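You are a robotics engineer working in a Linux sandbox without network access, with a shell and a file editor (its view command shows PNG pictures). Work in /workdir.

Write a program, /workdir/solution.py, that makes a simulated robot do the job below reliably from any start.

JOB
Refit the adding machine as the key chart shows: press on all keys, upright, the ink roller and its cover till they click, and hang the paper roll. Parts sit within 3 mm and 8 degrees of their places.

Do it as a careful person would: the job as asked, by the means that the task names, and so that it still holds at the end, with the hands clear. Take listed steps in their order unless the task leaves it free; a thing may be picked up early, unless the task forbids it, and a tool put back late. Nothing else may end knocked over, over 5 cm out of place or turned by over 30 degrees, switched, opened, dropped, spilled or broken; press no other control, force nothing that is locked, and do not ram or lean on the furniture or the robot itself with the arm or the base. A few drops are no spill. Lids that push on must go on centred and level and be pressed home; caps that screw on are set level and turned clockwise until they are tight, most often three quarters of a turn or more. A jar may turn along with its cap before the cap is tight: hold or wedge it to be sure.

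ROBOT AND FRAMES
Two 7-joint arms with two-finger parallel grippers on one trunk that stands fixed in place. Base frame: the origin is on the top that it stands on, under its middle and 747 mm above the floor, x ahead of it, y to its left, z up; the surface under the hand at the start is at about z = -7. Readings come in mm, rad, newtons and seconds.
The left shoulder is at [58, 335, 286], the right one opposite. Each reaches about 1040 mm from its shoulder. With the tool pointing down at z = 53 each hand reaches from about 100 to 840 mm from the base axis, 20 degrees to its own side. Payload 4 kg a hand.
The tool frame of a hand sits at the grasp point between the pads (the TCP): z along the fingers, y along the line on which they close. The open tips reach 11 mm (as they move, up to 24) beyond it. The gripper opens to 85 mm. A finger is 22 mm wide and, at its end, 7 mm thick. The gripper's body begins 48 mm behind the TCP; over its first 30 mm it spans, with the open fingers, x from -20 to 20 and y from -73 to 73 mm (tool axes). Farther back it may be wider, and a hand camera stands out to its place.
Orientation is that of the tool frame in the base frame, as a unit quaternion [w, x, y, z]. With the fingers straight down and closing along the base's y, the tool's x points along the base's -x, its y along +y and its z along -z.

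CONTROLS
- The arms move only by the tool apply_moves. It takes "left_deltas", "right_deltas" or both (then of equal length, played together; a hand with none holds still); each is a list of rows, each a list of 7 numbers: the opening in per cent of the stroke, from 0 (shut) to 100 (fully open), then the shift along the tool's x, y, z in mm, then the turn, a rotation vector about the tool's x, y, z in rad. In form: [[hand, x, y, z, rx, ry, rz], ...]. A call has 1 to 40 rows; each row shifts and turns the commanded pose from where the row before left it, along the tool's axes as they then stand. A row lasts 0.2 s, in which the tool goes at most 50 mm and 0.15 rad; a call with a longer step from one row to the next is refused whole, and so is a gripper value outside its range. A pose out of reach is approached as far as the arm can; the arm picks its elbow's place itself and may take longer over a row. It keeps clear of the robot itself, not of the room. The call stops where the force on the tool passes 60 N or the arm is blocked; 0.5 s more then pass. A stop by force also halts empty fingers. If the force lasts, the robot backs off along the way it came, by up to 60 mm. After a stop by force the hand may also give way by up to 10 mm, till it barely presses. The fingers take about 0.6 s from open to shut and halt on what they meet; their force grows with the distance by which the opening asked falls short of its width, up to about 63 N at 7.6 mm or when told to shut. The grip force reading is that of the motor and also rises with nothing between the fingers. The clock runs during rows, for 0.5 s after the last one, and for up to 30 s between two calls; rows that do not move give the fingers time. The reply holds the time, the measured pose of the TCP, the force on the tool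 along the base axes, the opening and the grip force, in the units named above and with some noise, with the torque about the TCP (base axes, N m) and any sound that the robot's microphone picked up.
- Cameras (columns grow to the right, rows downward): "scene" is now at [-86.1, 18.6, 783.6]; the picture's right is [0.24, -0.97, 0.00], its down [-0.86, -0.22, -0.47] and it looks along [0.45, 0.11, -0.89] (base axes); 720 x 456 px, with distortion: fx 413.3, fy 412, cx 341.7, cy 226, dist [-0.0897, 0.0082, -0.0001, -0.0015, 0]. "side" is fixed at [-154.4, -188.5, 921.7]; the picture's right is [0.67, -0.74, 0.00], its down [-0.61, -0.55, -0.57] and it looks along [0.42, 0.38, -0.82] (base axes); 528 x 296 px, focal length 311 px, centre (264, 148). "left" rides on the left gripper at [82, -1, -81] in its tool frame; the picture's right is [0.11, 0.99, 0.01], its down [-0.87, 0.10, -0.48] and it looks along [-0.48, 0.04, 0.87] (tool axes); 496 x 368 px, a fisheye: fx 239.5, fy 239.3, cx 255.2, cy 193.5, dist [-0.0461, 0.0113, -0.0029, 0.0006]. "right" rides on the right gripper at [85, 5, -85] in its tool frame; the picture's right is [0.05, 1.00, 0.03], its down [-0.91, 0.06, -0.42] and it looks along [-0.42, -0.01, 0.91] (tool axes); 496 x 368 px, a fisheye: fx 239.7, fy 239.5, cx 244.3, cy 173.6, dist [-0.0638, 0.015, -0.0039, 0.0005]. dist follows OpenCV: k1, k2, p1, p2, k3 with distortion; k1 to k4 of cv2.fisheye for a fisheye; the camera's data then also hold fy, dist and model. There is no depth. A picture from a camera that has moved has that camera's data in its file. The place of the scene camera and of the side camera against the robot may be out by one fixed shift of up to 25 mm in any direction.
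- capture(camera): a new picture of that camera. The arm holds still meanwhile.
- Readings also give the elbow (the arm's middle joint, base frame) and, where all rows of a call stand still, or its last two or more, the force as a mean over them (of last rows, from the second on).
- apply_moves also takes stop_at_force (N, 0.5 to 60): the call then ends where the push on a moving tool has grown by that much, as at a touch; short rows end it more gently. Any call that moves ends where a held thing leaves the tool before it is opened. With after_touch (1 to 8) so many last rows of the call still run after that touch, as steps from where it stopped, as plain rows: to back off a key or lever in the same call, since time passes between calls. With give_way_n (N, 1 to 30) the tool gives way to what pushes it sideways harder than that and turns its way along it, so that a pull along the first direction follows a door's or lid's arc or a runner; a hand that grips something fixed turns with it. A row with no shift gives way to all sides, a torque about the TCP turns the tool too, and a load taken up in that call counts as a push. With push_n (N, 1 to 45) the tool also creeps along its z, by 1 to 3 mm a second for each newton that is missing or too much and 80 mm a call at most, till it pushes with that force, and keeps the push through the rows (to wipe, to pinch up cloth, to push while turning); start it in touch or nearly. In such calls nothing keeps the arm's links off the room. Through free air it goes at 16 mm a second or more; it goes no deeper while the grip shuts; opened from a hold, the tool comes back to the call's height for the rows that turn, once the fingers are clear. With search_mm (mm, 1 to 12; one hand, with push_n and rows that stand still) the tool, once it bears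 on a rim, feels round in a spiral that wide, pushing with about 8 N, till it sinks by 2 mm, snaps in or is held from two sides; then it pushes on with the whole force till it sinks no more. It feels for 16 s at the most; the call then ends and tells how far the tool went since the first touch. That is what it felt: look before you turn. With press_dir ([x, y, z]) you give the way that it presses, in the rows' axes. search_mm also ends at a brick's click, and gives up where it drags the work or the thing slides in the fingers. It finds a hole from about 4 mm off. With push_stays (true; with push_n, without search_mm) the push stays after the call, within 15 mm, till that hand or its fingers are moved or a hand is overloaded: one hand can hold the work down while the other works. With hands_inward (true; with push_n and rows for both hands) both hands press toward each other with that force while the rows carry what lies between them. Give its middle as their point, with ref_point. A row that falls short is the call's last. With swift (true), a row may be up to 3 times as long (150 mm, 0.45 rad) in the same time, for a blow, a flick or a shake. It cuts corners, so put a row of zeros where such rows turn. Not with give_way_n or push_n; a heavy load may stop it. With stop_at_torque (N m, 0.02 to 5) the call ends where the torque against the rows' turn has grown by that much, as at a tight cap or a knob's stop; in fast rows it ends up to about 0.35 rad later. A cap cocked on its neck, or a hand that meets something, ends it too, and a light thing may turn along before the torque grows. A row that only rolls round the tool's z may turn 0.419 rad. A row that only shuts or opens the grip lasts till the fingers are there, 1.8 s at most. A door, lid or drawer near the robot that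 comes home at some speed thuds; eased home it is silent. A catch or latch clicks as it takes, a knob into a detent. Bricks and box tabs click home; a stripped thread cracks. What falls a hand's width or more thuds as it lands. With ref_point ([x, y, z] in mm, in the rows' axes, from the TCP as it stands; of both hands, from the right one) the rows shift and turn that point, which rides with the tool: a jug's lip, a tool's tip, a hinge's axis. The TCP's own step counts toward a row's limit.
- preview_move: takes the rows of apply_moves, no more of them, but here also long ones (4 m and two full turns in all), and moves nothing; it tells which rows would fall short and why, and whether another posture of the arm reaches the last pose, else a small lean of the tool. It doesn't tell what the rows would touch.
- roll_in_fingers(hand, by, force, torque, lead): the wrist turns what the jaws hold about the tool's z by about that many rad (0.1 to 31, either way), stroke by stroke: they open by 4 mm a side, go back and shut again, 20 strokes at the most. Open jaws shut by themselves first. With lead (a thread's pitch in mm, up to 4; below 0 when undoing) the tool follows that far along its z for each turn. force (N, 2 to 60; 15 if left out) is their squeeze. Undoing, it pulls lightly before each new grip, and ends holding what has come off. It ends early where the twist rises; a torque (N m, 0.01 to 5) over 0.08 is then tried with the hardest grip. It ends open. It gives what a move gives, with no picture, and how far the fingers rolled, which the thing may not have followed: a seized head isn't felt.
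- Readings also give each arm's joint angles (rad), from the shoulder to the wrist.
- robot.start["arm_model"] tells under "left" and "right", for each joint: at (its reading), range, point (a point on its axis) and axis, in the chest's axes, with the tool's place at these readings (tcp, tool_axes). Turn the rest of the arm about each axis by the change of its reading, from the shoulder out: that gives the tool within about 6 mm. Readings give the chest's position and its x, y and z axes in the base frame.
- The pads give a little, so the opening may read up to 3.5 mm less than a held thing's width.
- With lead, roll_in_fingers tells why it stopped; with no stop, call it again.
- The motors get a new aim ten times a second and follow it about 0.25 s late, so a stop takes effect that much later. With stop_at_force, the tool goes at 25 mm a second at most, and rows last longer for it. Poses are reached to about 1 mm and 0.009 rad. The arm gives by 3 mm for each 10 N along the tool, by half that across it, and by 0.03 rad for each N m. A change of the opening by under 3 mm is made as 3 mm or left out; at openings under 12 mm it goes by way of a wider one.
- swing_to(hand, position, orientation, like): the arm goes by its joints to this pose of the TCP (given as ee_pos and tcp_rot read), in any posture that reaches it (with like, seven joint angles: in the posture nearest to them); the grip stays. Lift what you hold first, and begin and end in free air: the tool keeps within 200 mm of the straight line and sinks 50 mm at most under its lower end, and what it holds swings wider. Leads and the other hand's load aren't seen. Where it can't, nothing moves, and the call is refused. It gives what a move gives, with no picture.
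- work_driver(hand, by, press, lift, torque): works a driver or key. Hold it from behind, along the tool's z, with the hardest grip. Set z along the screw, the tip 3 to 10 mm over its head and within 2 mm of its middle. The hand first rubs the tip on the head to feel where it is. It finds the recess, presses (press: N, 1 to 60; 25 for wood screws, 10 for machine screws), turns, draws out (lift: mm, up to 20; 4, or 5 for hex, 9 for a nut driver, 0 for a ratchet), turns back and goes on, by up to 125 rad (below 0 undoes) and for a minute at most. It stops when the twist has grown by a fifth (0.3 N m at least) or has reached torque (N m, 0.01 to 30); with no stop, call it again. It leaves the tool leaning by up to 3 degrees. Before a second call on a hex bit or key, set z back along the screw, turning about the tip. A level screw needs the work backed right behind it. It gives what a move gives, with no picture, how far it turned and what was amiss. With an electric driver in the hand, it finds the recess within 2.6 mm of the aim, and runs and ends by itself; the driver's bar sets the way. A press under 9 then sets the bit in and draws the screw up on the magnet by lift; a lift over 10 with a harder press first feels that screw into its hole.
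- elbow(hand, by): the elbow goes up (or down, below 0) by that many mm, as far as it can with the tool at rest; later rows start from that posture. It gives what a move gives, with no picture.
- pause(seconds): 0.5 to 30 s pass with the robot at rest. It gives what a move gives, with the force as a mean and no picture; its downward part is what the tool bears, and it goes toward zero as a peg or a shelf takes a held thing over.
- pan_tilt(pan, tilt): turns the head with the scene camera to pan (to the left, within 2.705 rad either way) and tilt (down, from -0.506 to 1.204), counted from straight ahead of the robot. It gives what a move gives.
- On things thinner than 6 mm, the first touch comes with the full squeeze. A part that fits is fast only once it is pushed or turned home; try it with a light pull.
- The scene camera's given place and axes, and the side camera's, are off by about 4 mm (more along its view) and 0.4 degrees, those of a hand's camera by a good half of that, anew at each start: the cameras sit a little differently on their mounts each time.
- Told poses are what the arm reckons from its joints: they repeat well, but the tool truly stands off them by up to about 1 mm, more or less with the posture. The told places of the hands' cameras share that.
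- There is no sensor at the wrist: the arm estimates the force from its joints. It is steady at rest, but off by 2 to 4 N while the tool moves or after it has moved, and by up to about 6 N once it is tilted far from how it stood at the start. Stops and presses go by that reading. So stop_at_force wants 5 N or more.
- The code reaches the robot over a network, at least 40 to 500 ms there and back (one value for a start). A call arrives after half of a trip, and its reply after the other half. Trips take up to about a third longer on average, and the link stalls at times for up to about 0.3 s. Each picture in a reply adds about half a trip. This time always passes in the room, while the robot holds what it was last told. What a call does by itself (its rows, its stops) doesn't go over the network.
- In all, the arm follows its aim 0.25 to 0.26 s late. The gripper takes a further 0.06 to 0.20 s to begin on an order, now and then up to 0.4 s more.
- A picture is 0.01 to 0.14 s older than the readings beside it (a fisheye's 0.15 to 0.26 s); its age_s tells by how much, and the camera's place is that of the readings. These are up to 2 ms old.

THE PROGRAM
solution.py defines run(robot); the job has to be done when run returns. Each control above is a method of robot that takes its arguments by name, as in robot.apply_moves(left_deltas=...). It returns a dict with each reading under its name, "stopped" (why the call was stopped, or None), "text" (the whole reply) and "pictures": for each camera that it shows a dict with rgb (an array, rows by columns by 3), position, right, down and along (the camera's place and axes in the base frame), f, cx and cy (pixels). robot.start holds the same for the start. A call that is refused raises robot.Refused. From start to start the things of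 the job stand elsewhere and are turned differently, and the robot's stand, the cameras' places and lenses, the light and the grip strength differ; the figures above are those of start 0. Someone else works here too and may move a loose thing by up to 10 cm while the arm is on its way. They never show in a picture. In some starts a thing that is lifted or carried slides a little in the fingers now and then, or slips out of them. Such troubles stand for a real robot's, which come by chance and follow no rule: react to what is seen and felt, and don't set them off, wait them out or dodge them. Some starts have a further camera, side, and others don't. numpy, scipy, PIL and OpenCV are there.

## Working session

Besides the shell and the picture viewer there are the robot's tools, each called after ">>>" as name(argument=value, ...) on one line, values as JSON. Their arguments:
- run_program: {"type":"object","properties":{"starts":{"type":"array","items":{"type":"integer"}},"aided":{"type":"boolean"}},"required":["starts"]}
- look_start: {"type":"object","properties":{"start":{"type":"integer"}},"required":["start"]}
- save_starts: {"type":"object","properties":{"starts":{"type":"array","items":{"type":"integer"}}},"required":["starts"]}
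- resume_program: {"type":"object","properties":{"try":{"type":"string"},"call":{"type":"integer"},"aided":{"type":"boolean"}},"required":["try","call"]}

Start 0 reads:
clock: 0.0
left_ee_pos: [414.2, 588.9, 283.2]
left_tcp_rot: [0.0, -0.002, 1.0, 0.0]
left_contact_force: [0.0, 0.0, 0.0]
left_wrist_torque: [0.0, 0.0, 0.0]
left_finger_gap: 85.1
left_gripper_force: 0.1
left_joint angles: [-0.38, 0.339, 0.354, 1.539, -0.122, 1.286, -2.393]
left_elbow: [189.0, 388.1, 682.0]
right_ee_pos: [374.1, 39.2, 292.0]
right_tcp_rot: [0.0, -0.002, 1.0, -0.001]
right_contact_force: [0.0, 0.0, 0.0]
right_wrist_torque: [0.0, 0.0, 0.0]
right_finger_gap: 85.1
right_gripper_force: 0.0
right_joint angles: [0.874, 0.435, 0.017, 1.346, -0.007, 1.361, 2.288]
right_elbow: [178.1, -197.2, 667.0]
chest position: [-0.0, -0.1, 285.8]
chest axes: [[1.0, 0.0003, 0.0], [-0.0003, 1.0, 0.0], [0.0, 0.0, 1.0]]
head pan, tilt: [0.246, 1.086]
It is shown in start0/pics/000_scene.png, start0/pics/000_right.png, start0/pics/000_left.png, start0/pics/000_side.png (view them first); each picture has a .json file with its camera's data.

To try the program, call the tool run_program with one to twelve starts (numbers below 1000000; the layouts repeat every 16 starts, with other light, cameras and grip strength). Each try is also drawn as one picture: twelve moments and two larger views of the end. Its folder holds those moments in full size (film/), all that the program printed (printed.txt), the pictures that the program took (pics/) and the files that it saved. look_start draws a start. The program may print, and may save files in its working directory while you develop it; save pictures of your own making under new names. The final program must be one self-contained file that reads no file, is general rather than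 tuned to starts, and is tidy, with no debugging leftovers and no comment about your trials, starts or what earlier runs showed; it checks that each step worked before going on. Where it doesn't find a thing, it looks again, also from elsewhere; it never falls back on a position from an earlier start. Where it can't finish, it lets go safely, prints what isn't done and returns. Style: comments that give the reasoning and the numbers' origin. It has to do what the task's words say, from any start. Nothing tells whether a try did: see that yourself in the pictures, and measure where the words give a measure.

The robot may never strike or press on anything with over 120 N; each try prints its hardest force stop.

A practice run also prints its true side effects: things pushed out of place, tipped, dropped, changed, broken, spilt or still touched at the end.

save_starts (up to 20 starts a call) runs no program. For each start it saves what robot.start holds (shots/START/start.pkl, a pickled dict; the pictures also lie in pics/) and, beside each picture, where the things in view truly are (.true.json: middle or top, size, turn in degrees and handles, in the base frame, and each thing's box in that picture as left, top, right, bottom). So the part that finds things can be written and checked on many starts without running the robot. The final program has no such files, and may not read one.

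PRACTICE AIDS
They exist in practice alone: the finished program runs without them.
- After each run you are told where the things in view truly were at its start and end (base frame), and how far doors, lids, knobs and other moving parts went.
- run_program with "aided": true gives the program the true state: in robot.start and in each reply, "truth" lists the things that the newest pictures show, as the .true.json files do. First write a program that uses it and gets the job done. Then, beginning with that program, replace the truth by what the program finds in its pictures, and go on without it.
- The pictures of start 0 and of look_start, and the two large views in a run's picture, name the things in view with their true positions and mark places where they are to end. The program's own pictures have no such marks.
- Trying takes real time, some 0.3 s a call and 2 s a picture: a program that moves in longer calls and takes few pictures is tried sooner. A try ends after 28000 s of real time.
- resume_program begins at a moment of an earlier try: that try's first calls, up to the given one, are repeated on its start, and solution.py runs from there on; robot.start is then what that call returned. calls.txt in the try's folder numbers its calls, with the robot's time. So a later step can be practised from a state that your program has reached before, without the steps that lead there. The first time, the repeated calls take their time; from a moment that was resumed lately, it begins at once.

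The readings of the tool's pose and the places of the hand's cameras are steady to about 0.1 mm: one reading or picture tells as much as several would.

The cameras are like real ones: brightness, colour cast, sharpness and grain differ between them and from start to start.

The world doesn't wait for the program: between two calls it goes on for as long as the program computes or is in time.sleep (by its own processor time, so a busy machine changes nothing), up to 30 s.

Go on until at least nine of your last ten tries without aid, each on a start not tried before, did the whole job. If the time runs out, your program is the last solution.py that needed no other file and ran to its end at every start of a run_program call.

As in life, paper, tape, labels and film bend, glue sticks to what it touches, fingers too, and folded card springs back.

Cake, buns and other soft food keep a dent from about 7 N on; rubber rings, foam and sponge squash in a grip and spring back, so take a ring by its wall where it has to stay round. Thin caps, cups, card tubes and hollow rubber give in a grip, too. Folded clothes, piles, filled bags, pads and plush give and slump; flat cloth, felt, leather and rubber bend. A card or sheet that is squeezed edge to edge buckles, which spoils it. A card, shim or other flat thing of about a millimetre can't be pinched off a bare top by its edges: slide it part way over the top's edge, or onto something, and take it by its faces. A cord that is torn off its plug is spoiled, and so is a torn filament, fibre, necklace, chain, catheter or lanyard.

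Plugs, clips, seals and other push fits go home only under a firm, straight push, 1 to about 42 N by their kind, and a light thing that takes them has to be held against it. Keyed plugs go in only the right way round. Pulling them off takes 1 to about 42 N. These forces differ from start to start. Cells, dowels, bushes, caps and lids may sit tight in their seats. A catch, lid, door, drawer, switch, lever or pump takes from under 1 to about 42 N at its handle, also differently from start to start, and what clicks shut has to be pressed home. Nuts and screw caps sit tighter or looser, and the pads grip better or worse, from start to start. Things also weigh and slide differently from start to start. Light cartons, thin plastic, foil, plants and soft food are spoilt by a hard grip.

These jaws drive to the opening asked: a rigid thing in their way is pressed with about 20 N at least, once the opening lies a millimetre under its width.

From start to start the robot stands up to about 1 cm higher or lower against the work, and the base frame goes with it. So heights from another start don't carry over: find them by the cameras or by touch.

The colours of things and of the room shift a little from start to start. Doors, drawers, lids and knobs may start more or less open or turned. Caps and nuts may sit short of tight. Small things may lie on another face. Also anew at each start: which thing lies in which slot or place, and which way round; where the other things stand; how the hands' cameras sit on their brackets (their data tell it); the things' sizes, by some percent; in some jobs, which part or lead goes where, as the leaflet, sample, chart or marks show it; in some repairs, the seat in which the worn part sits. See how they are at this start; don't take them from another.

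```bash
cd /workdir; ls -laR . | head -50; cat start0/pics/*.json; nproc; free -g; python3 -c "import cv2, scipy, numpy; print(cv2.__version__, scipy.__version__, numpy.__version__)"; pip list 2>/dev/null
```

```text
.:
total 16
drwxr-xr-x  4 agent agent 4096 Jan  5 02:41 .
drwxr-xr-x 22 root  root  4096 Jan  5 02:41 ..
drwxr-xr-x  2 agent agent 4096 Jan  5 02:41 pics
drwxr-xr-x  3 agent agent 4096 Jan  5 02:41 start0

./pics:
total 8
drwxr-xr-x 2 agent agent 4096 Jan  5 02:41 .
drwxr-xr-x 4 agent agent 4096 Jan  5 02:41 ..

./start0:
total 12
drwxr-xr-x 3 agent agent 4096 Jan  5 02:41 .
drwxr-xr-x 4 agent agent 4096 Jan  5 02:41 ..
drwxr-xr-x 2 agent agent 4096 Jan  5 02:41 pics

./start0/pics:
total 1248
drwxr-xr-x 2 agent agent   4096 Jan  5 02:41 .
drwxr-xr-x 3 agent agent   4096 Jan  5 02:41 ..
-rw-r--r-- 1 agent agent    273 Jan  1  1970 000_left.json
-rw-r--r-- 1 agent agent 267759 Jan  1  1970 000_left.png
-rw-r--r-- 1 agent agent    271 Jan  1  1970 000_right.json
-rw-r--r-- 1 agent agent 268460 Jan  1  1970 000_right.png
-rw-r--r-- 1 agent agent    272 Jan  1  1970 000_scene.json
-rw-r--r-- 1 agent agent 454985 Jan  1  1970 000_scene.png
-rw-r--r-- 1 agent agent    197 Jan  1  1970 000_side.json
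-rw-r--r-- 1 agent agent 251834 Jan  1  1970 000_side.png
{"position": [333.2, 587.0, 364.4], "right": [-0.1108, 0.9938, -0.0159], "down": [0.8683, 0.1046, 0.4848], "along": [0.4834, 0.0399, -0.8745], "f": 239.5, "cx": 255.2, "cy": 193.5, "fy": 239.3, "dist": [-0.0461, 0.0113, -0.0029, 0.0006], "model": "fisheye", "age_s": 0.184}{"position": [288.7, 44.9, 377.8], "right": [-0.0557, 0.9978, -0.0355], "down": [0.9068, 0.0654, 0.4165], "along": [0.4179, -0.009, -0.9084], "f": 239.7, "cx": 244.3, "cy": 173.6, "fy": 239.5, "dist": [-0.0638, 0.015, -0.0039, 0.0005], "model": "fisheye", "age_s": 0.217}{"position": [-86.1, 18.6, 783.6], "right": [0.2447, -0.9696, 0.0], "down": [-0.8581, -0.2166, -0.4656], "along": [0.4515, 0.1139, -0.885], "f": 413.3, "cx": 341.7, "cy": 226.0, "fy": 412.0, "dist": [-0.0897, 0.0082, -0.0001, -0.0015, 0], "model": "radial", "age_s": 0.05}{"position": [-154.4, -188.5, 921.7], "right": [0.6714, -0.7411, 0.0], "down": [-0.6099, -0.5525, -0.5682], "along": [0.4211, 0.3815, -0.8229], "f": 311.1, "cx": 264.0, "cy": 148.0, "age_s": 0.043}2
               total        used        free      shared  buff/cache   available
Mem:               3           0           3           0           0           3
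Swap:              0           0           0
4.12.0 1.16.1 2.3.5
```

View /workdir/start0/pics/000_scene.png

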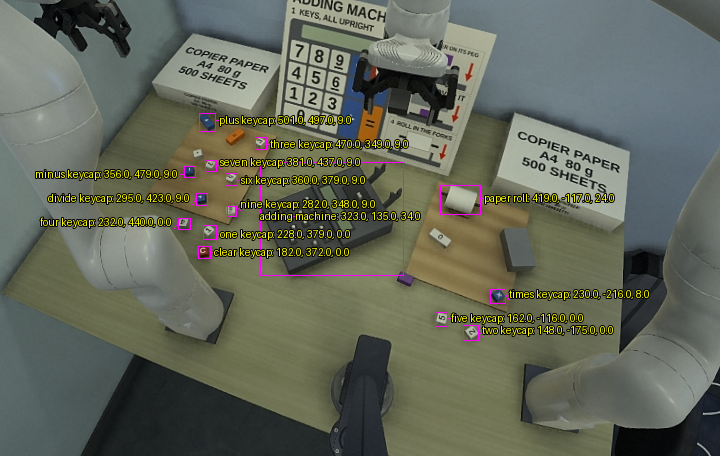

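View /workdir/start0/pics/000_right.png

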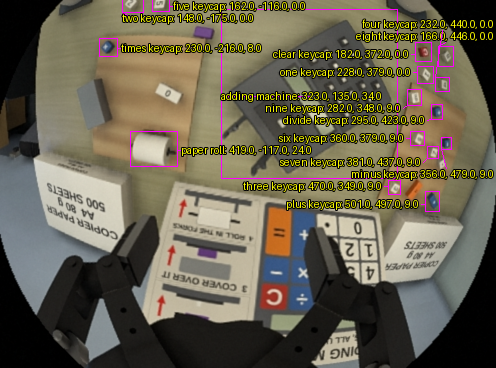

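View /workdir/start0/pics/000_left.png

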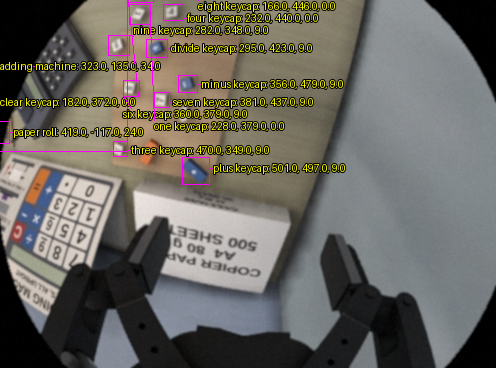

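View /workdir/start0/pics/000_side.png

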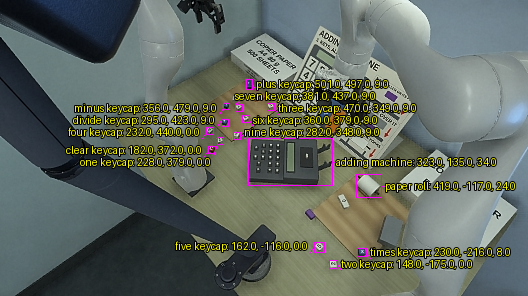

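>>> save_starts(starts=[0,1,2,3,4,5,6,7,8,9,10,11,12,13,14,15])

```text
shots/0: start.pkl, pics/000_scene.true.json, pics/000_right.true.json, pics/000_left.true.json, pics/000_side.true.json
shots/1: start.pkl, pics/000_scene.true.json, pics/000_right.true.json, pics/000_left.true.json, pics/000_side.true.json
shots/2: start.pkl, pics/000_scene.true.json, pics/000_right.true.json, pics/000_left.true.json, pics/000_side.true.json
shots/3: start.pkl, pics/000_scene.true.json, pics/000_right.true.json, pics/000_left.true.json, pics/000_side.true.json
shots/4: start.pkl, pics/000_scene.true.json, pics/000_right.true.json, pics/000_left.true.json, pics/000_side.true.json
shots/5: start.pkl, pics/000_scene.true.json, pics/000_right.true.json, pics/000_left.true.json, pics/000_side.true.json
shots/6: start.pkl, pics/000_scene.true.json, pics/000_right.true.json, pics/000_left.true.json, pics/000_side.true.json
shots/7: start.pkl, pics/000_scene.true.json, pics/000_right.true.json, pics/000_left.true.json, pics/000_side.true.json
shots/8: start.pkl, pics/000_scene.true.json, pics/000_right.true.json, pics/000_left.true.json, pics/000_side.true.json
shots/9: start.pkl, pics/000_scene.true.json, pics/000_right.true.json, pics/000_left.true.json, pics/000_side.true.json
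shots/10: start.pkl, pics/000_scene.true.json, pics/000_right.true.json, pics/000_left.true.json, pics/000_side.true.json
shots/11: start.pkl, pics/000_scene.true.json, pics/000_right.true.json, pics/000_left.true.json, pics/000_side.true.json
shots/12: start.pkl, pics/000_scene.true.json, pics/000_right.true.json, pics/000_left.true.json, pics/000_side.true.json
shots/13: start.pkl, pics/000_scene.true.json, pics/000_right.true.json, pics/000_left.true.json, pics/000_side.true.json
shots/14: start.pkl, pics/000_scene.true.json, pics/000_right.true.json, pics/000_left.true.json, pics/000_side.true.json
shots/15: start.pkl, pics/000_scene.true.json, pics/000_right.true.json, pics/000_left.true.json, pics/000_side.true.json
```

```bash
cd /workdir; ls -R shots/0; cat shots/0/pics/000_scene.true.json; echo; cat shots/0/pics/000_right.true.json; python3 -c "
import pickle
d=pickle.load(open('shots/0/start.pkl','rb'))
for k,v in d.items():
    if k!='pictures': print(k, v)
print({k:{a:(b if a!='rgb' else b.shape) for a,b in v.items()} for k,v in d['pictures'].items()})
"
```

```text
shots/0:
pics
start.pkl

shots/0/pics:
000_left.json
000_left.png
000_left.true.json
000_right.json
000_right.png
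000_right.true.json
000_scene.json
000_scene.png
000_scene.true.json
000_side.json
000_side.png
000_side.true.json
{"time_s": 0.0, "things": [{"name": "adding machine", "centre": [323.0, 135.0, 34.0], "size": [160.0, 267.0, 82.0], "yaw": -141.0, "tilt": 0, "foot_top_z": [-7.0, 75.0], "box": [260, 162, 403, 275]}, {"name": "paper roll", "centre": [419.0, -117.0, 24.0], "size": [86.0, 48.0, 48.0], "yaw": 82.0, "tilt": 11, "foot_top_z": [-4.0, 52.0], "box": [440, 185, 480, 214]}, {"name": "seven keycap", "centre": [381.0, 437.0, 9.0], "size": [19.0, 19.0, 15.0], "yaw": 175.0, "tilt": 0, "foot_top_z": [1.0, 16.0], "box": [205, 160, 216, 171]}, {"name": "eight keycap", "centre": [166.0, 446.0, 0.0], "size": [19.0, 19.0, 15.0], "yaw": -132.0, "tilt": 0, "foot_top_z": [-7.0, 8.0]}, {"name": "nine keycap", "centre": [282.0, 348.0, 9.0], "size": [19.0, 19.0, 15.0], "yaw": -67.0, "tilt": 0, "foot_top_z": [1.0, 16.0], "box": [227, 206, 236, 216]}, {"name": "divide keycap", "centre": [295.0, 423.0, 9.0], "size": [19.0, 19.0, 15.0], "yaw": -65.0, "tilt": 0, "foot_top_z": [1.0, 16.0], "box": [196, 193, 207, 205]}, {"name": "clear keycap", "centre": [182.0, 372.0, 0.0], "size": [19.0, 19.0, 15.0], "yaw": -63.0, "tilt": 0, "foot_top_z": [-7.0, 8.0], "box": [198, 246, 210, 258]}, {"name": "four keycap", "centre": [232.0, 440.0, 0.0], "size": [19.0, 19.0, 15.0], "yaw": 97.0, "tilt": 0, "foot_top_z": [-7.0, 8.0], "box": [178, 218, 190, 229]}, {"name": "five keycap", "centre": [162.0, -116.0, 0.0], "size": [19.0, 19.0, 15.0], "yaw": -4.0, "tilt": 0, "foot_top_z": [-7.0, 8.0], "box": [435, 312, 447, 326]}, {"name": "six keycap", "centre": [360.0, 379.0, 9.0], "size": [19.0, 19.0, 15.0], "yaw": 167.0, "tilt": 0, "foot_top_z": [1.0, 16.0], "box": [225, 173, 237, 185]}, {"name": "times keycap",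 "centre": [230.0, -216.0, 8.0], "size": [19.0, 19.0, 15.0], "yaw": 133.0, "tilt": 0, "foot_top_z": [1.0, 16.0], "box": [490, 289, 505, 303]}, {"name": "minus keycap", "centre": [356.0, 479.0, 9.0], "size": [19.0, 19.0, 15.0], "yaw": -160.0, "tilt": 0, "foot_top_z": [1.0, 16.0], "box": [184, 166, 195, 177]}, {"name": "one keycap", "centre": [228.0, 379.0, 0.0], "size": [19.0, 19.0, 15.0], "yaw": -23.0, "tilt": 0, "foot_top_z": [-7.0, 8.0], "box": [203, 225, 216, 239]}, {"name": "two keycap", "centre": [148.0, -175.0, 0.0], "size": [19.0, 19.0, 15.0], "yaw": 46.0, "tilt": 0, "foot_top_z": [-7.0, 8.0], "box": [463, 325, 478, 340]}, {"name": "three keycap", "centre": [470.0, 349.0, 9.0], "size": [19.0, 19.0, 15.0], "yaw": -22.0, "tilt": 0, "foot_top_z": [1.0, 16.0], "box": [255, 137, 266, 149]}, {"name": "plus keycap", "centre": [501.0, 497.0, 9.0], "size": [19.0, 44.0, 15.0], "yaw": 141.0, "tilt": 0, "foot_top_z": [1.0, 16.0], "box": [199, 113, 215, 131]}]}
{"time_s": 0.0, "things": [{"name": "adding machine", "centre": [323.0, 135.0, 34.0], "size": [160.0, 267.0, 82.0], "yaw": -141.0, "tilt": 0, "foot_top_z": [-7.0, 75.0], "box": [221, 9, 397, 178]}, {"name": "paper roll", "centre": [419.0, -117.0, 24.0], "size": [86.0, 48.0, 48.0], "yaw": 82.0, "tilt": 11, "foot_top_z": [-4.0, 52.0], "box": [130, 131, 177, 166]}, {"name": "seven keycap", "centre": [381.0, 437.0, 9.0], "size": [19.0, 19.0, 15.0], "yaw": 175.0, "tilt": 0, "foot_top_z": [1.0, 16.0], "box": [427, 146, 438, 158]}, {"name": "eight keycap", "centre": [166.0, 446.0, 0.0], "size": [19.0, 19.0, 15.0], "yaw": -132.0, "tilt": 0, "foot_top_z": [-7.0, 8.0], "box": [438, 46, 453, 66]}, {"name": "nine keycap", "centre": [282.0, 348.0, 9.0], "size": [19.0, 19.0, 15.0], "yaw": -67.0, "tilt": 0, "foot_top_z": [1.0, 16.0],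 "box": [407, 89, 421, 105]}, {"name": "divide keycap", "centre": [295.0, 423.0, 9.0], "size": [19.0, 19.0, 15.0], "yaw": -65.0, "tilt": 0, "foot_top_z": [1.0, 16.0], "box": [431, 104, 442, 119]}, {"name": "clear keycap", "centre": [182.0, 372.0, 0.0], "size": [19.0, 19.0, 15.0], "yaw": -63.0, "tilt": 0, "foot_top_z": [-7.0, 8.0], "box": [415, 42, 431, 61]}, {"name": "four keycap", "centre": [232.0, 440.0, 0.0], "size": [19.0, 19.0, 15.0], "yaw": 97.0, "tilt": 0, "foot_top_z": [-7.0, 8.0], "box": [435, 77, 449, 91]}, {"name": "five keycap", "centre": [162.0, -116.0, 0.0], "size": [19.0, 19.0, 15.0], "yaw": -4.0, "tilt": 0, "foot_top_z": [-7.0, 8.0], "box": [152, -3, 169, 11]}, {"name": "six keycap", "centre": [360.0, 379.0, 9.0], "size": [19.0, 19.0, 15.0], "yaw": 167.0, "tilt": 0, "foot_top_z": [1.0, 16.0], "box": [410, 131, 424, 145]}, {"name": "times keycap", "centre": [230.0, -216.0, 8.0], "size": [19.0, 19.0, 15.0], "yaw": 133.0, "tilt": 0, "foot_top_z": [1.0, 16.0], "box": [99, 38, 117, 56]}, {"name": "minus keycap", "centre": [356.0, 479.0, 9.0], "size": [19.0, 19.0, 15.0], "yaw": -160.0, "tilt": 0, "foot_top_z": [1.0, 16.0], "box": [441, 137, 451, 149]}, {"name": "one keycap", "centre": [228.0, 379.0, 0.0], "size": [19.0, 19.0, 15.0], "yaw": -23.0, "tilt": 0, "foot_top_z": [-7.0, 8.0], "box": [417, 66, 433, 83]}, {"name": "two keycap", "centre": [148.0, -175.0, 0.0], "size": [19.0, 19.0, 15.0], "yaw": 46.0, "tilt": 0, "foot_top_z": [-7.0, 8.0], "box": [122, -6, 143, 12]}, {"name": "three keycap", "centre": [470.0, 349.0, 9.0], "size": [19.0, 19.0, 15.0], "yaw": -22.0, "tilt": 0, "foot_top_z": [1.0, 16.0], "box": [388, 180, 400, 194]}, {"name": "plus keycap", "centre": [501.0, 497.0, 9.0], "size": [19.0, 44.0, 15.0], "yaw": 141.0, "tilt": 0, "foot_top_z": [1.0, 16.0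], "box": [425, 191, 439, 211]}]}stopped None
text clock: 0.0
left_ee_pos: [414.2, 588.9, 283.2]
left_tcp_rot: [0.0, -0.002, 1.0, 0.0]
left_contact_force: [0.0, 0.0, 0.0]
left_wrist_torque: [0.0, 0.0, 0.0]
left_finger_gap: 85.1
left_gripper_force: 0.1
left_joint angles: [-0.38, 0.339, 0.354, 1.539, -0.122, 1.286, -2.393]
left_elbow: [189.0, 388.1, 682.0]
right_ee_pos: [374.1, 39.2, 292.0]
right_tcp_rot: [0.0, -0.002, 1.0, -0.001]
right_contact_force: [0.0, 0.0, 0.0]
right_wrist_torque: [0.0, 0.0, 0.0]
right_finger_gap: 85.1
right_gripper_force: 0.0
right_joint angles: [0.874, 0.435, 0.017, 1.346, -0.007, 1.361, 2.288]
right_elbow: [178.1, -197.2, 667.0]
chest position: [-0.0, -0.1, 285.8]
chest axes: [[1.0, 0.0003, 0.0], [-0.0003, 1.0, 0.0], [0.0, 0.0, 1.0]]
head pan, tilt: [0.246, 1.086]
clock 0.0
left_ee_pos [414.2, 588.9, 283.2]
left_tcp_rot [0.0, -0.002, 1.0, 0.0]
left_contact_force [0.0, 0.0, 0.0]
left_wrist_torque [0.0, 0.0, 0.0]
left_finger_gap 85.1
left_gripper_force 0.1
left_joint angles [-0.38, 0.339, 0.354, 1.539, -0.122, 1.286, -2.393]
left_elbow [189.0, 388.1, 682.0]
right_ee_pos [374.1, 39.2, 292.0]
right_tcp_rot [0.0, -0.002, 1.0, -0.001]
right_contact_force [0.0, 0.0, 0.0]
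right_wrist_torque [0.0, 0.0, 0.0]
right_finger_gap 85.1
right_gripper_force 0.0
right_joint angles [0.874, 0.435, 0.017, 1.346, -0.007, 1.361, 2.288]
right_elbow [178.1, -197.2, 667.0]
chest position [-0.0, -0.1, 285.8]
chest axes [[1.0, 0.0003, 0.0], [-0.0003, 1.0, 0.0], [0.0, 0.0, 1.0]]
head pan, tilt [0.246, 1.086]
arm_model {'left': {'at': [-0.38101, 0.33877, 0.35465, 1.53903, -0.1213, 1.28561, -2.39285], 'range': [[-3.05433, 3.05433], [-2.19911, 2.19911], [-3.05433, 3.05433], [0.03491, 2.53073], [-3.05433, 3.05433], [-2.04204, 2.04204], [-3.05433, 3.05433]], 'point': [[60.0, 330.0, -128.3], [58.0, 335.0, 0.0], [120.5, 366.9, 198.5], [189.6, 388.1, 396.1], [339.9, 519.9, 336.7], [414.3, 589.1, 306.9], [414.5, 588.8, 139.5]], 'axis': [[0.0, 0.0, -1.0], [-0.3719, 0.9283, 0.0], [0.3085, 0.1236, 0.9432], [-0.6528, 0.7487, 0.1154], [0.7013, 0.6549, -0.2815], [-0.6827, 0.7307, -0.0008], [0.0003, -0.0008, -1.0]], 'slides': [False, False, False, False, False, False, False], 'tcp': [414.6, 588.7, -2.6], 'tool_axes': [[-1.0, -0.0027, -0.0003], [-0.0027, 1.0, -0.0008], [0.0003, -0.0008, -1.0]]}, 'right': {'at': [0.87406, 0.43494, 0.01658, 1.34635, -0.00628, 1.36101, 2.28778], 'range': [[-3.05433, 3.05433], [-2.19911, 2.19911], [-3.05433, 3.05433], [0.03491, 2.53073], [-3.05433, 3.05433], [-2.04204, 2.04204], [-3.05433, 3.05433]], 'point': [[60.0, -330.0, -128.3], [64.1, -333.4, 0.0], [125.9, -269.6, 190.8], [178.0, -197.4, 381.6], [306.5, -39.1, 338.0], [374.2, 39.3, 315.9], [374.1, 39.3, 148.5]], 'axis': [[0.0, 0.0, 1.0], [-0.7669, 0.6418, 0.0], [-0.2704, -0.3231, -0.9069], [-0.7571, 0.6533, -0.007], [-0.64, -0.7395, 0.2088], [-0.7562, 0.6543, -0.0009], [-0.0003, 0.001, 1.0]], 'slides': [False, False, False, False, False, False, False], 'tcp': [374.1, 39.1, 6.4], 'tool_axes':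 [[-1.0, -0.0037, -0.0003], [-0.0037, 1.0, -0.001], [0.0003, -0.001, -1.0]]}}
{'scene': {'position': array([-86.1,  18.6, 783.6]), 'right': array([ 0.2447, -0.9696,  0.    ]), 'down': array([-0.8581, -0.2166, -0.4656]), 'along': array([ 0.4515,  0.1139, -0.885 ]), 'f': 413.3, 'cx': 341.7, 'cy': 226.0, 'fy': 412.0, 'dist': array([-0.0897,  0.0082, -0.0001, -0.0015,  0.    ]), 'model': 'radial', 'age_s': 0.05, 'rgb': (456, 720, 3)}, 'right': {'position': array([288.7,  44.9, 377.8]), 'right': array([-0.0557,  0.9978, -0.0355]), 'down': array([0.9068, 0.0654, 0.4165]), 'along': array([ 0.4179, -0.009 , -0.9084]), 'f': 239.7, 'cx': 244.3, 'cy': 173.6, 'fy': 239.5, 'dist': array([-0.0638,  0.015 , -0.0039,  0.0005]), 'model': 'fisheye', 'age_s': 0.217, 'rgb': (368, 496, 3)}, 'left': {'position': array([333.2, 587. , 364.4]), 'right': array([-0.1108,  0.9938, -0.0159]), 'down': array([0.8683, 0.1046, 0.4848]), 'along': array([ 0.4834,  0.0399, -0.8745]), 'f': 239.5, 'cx': 255.2, 'cy': 193.5, 'fy': 239.3, 'dist': array([-0.0461,  0.0113, -0.0029,  0.0006]), 'model': 'fisheye', 'age_s': 0.184, 'rgb': (368, 496, 3)}, 'side': {'position': array([-154.4, -188.5,  921.7]), 'right': array([ 0.6714, -0.7411,  0.    ]), 'down': array([-0.6099, -0.5525, -0.5682]), 'along': array([ 0.4211,  0.3815, -0.8229]), 'f': 311.1, 'cx': 264.0, 'cy': 148.0, 'age_s': 0.043, 'rgb': (296, 528, 3)}}
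```

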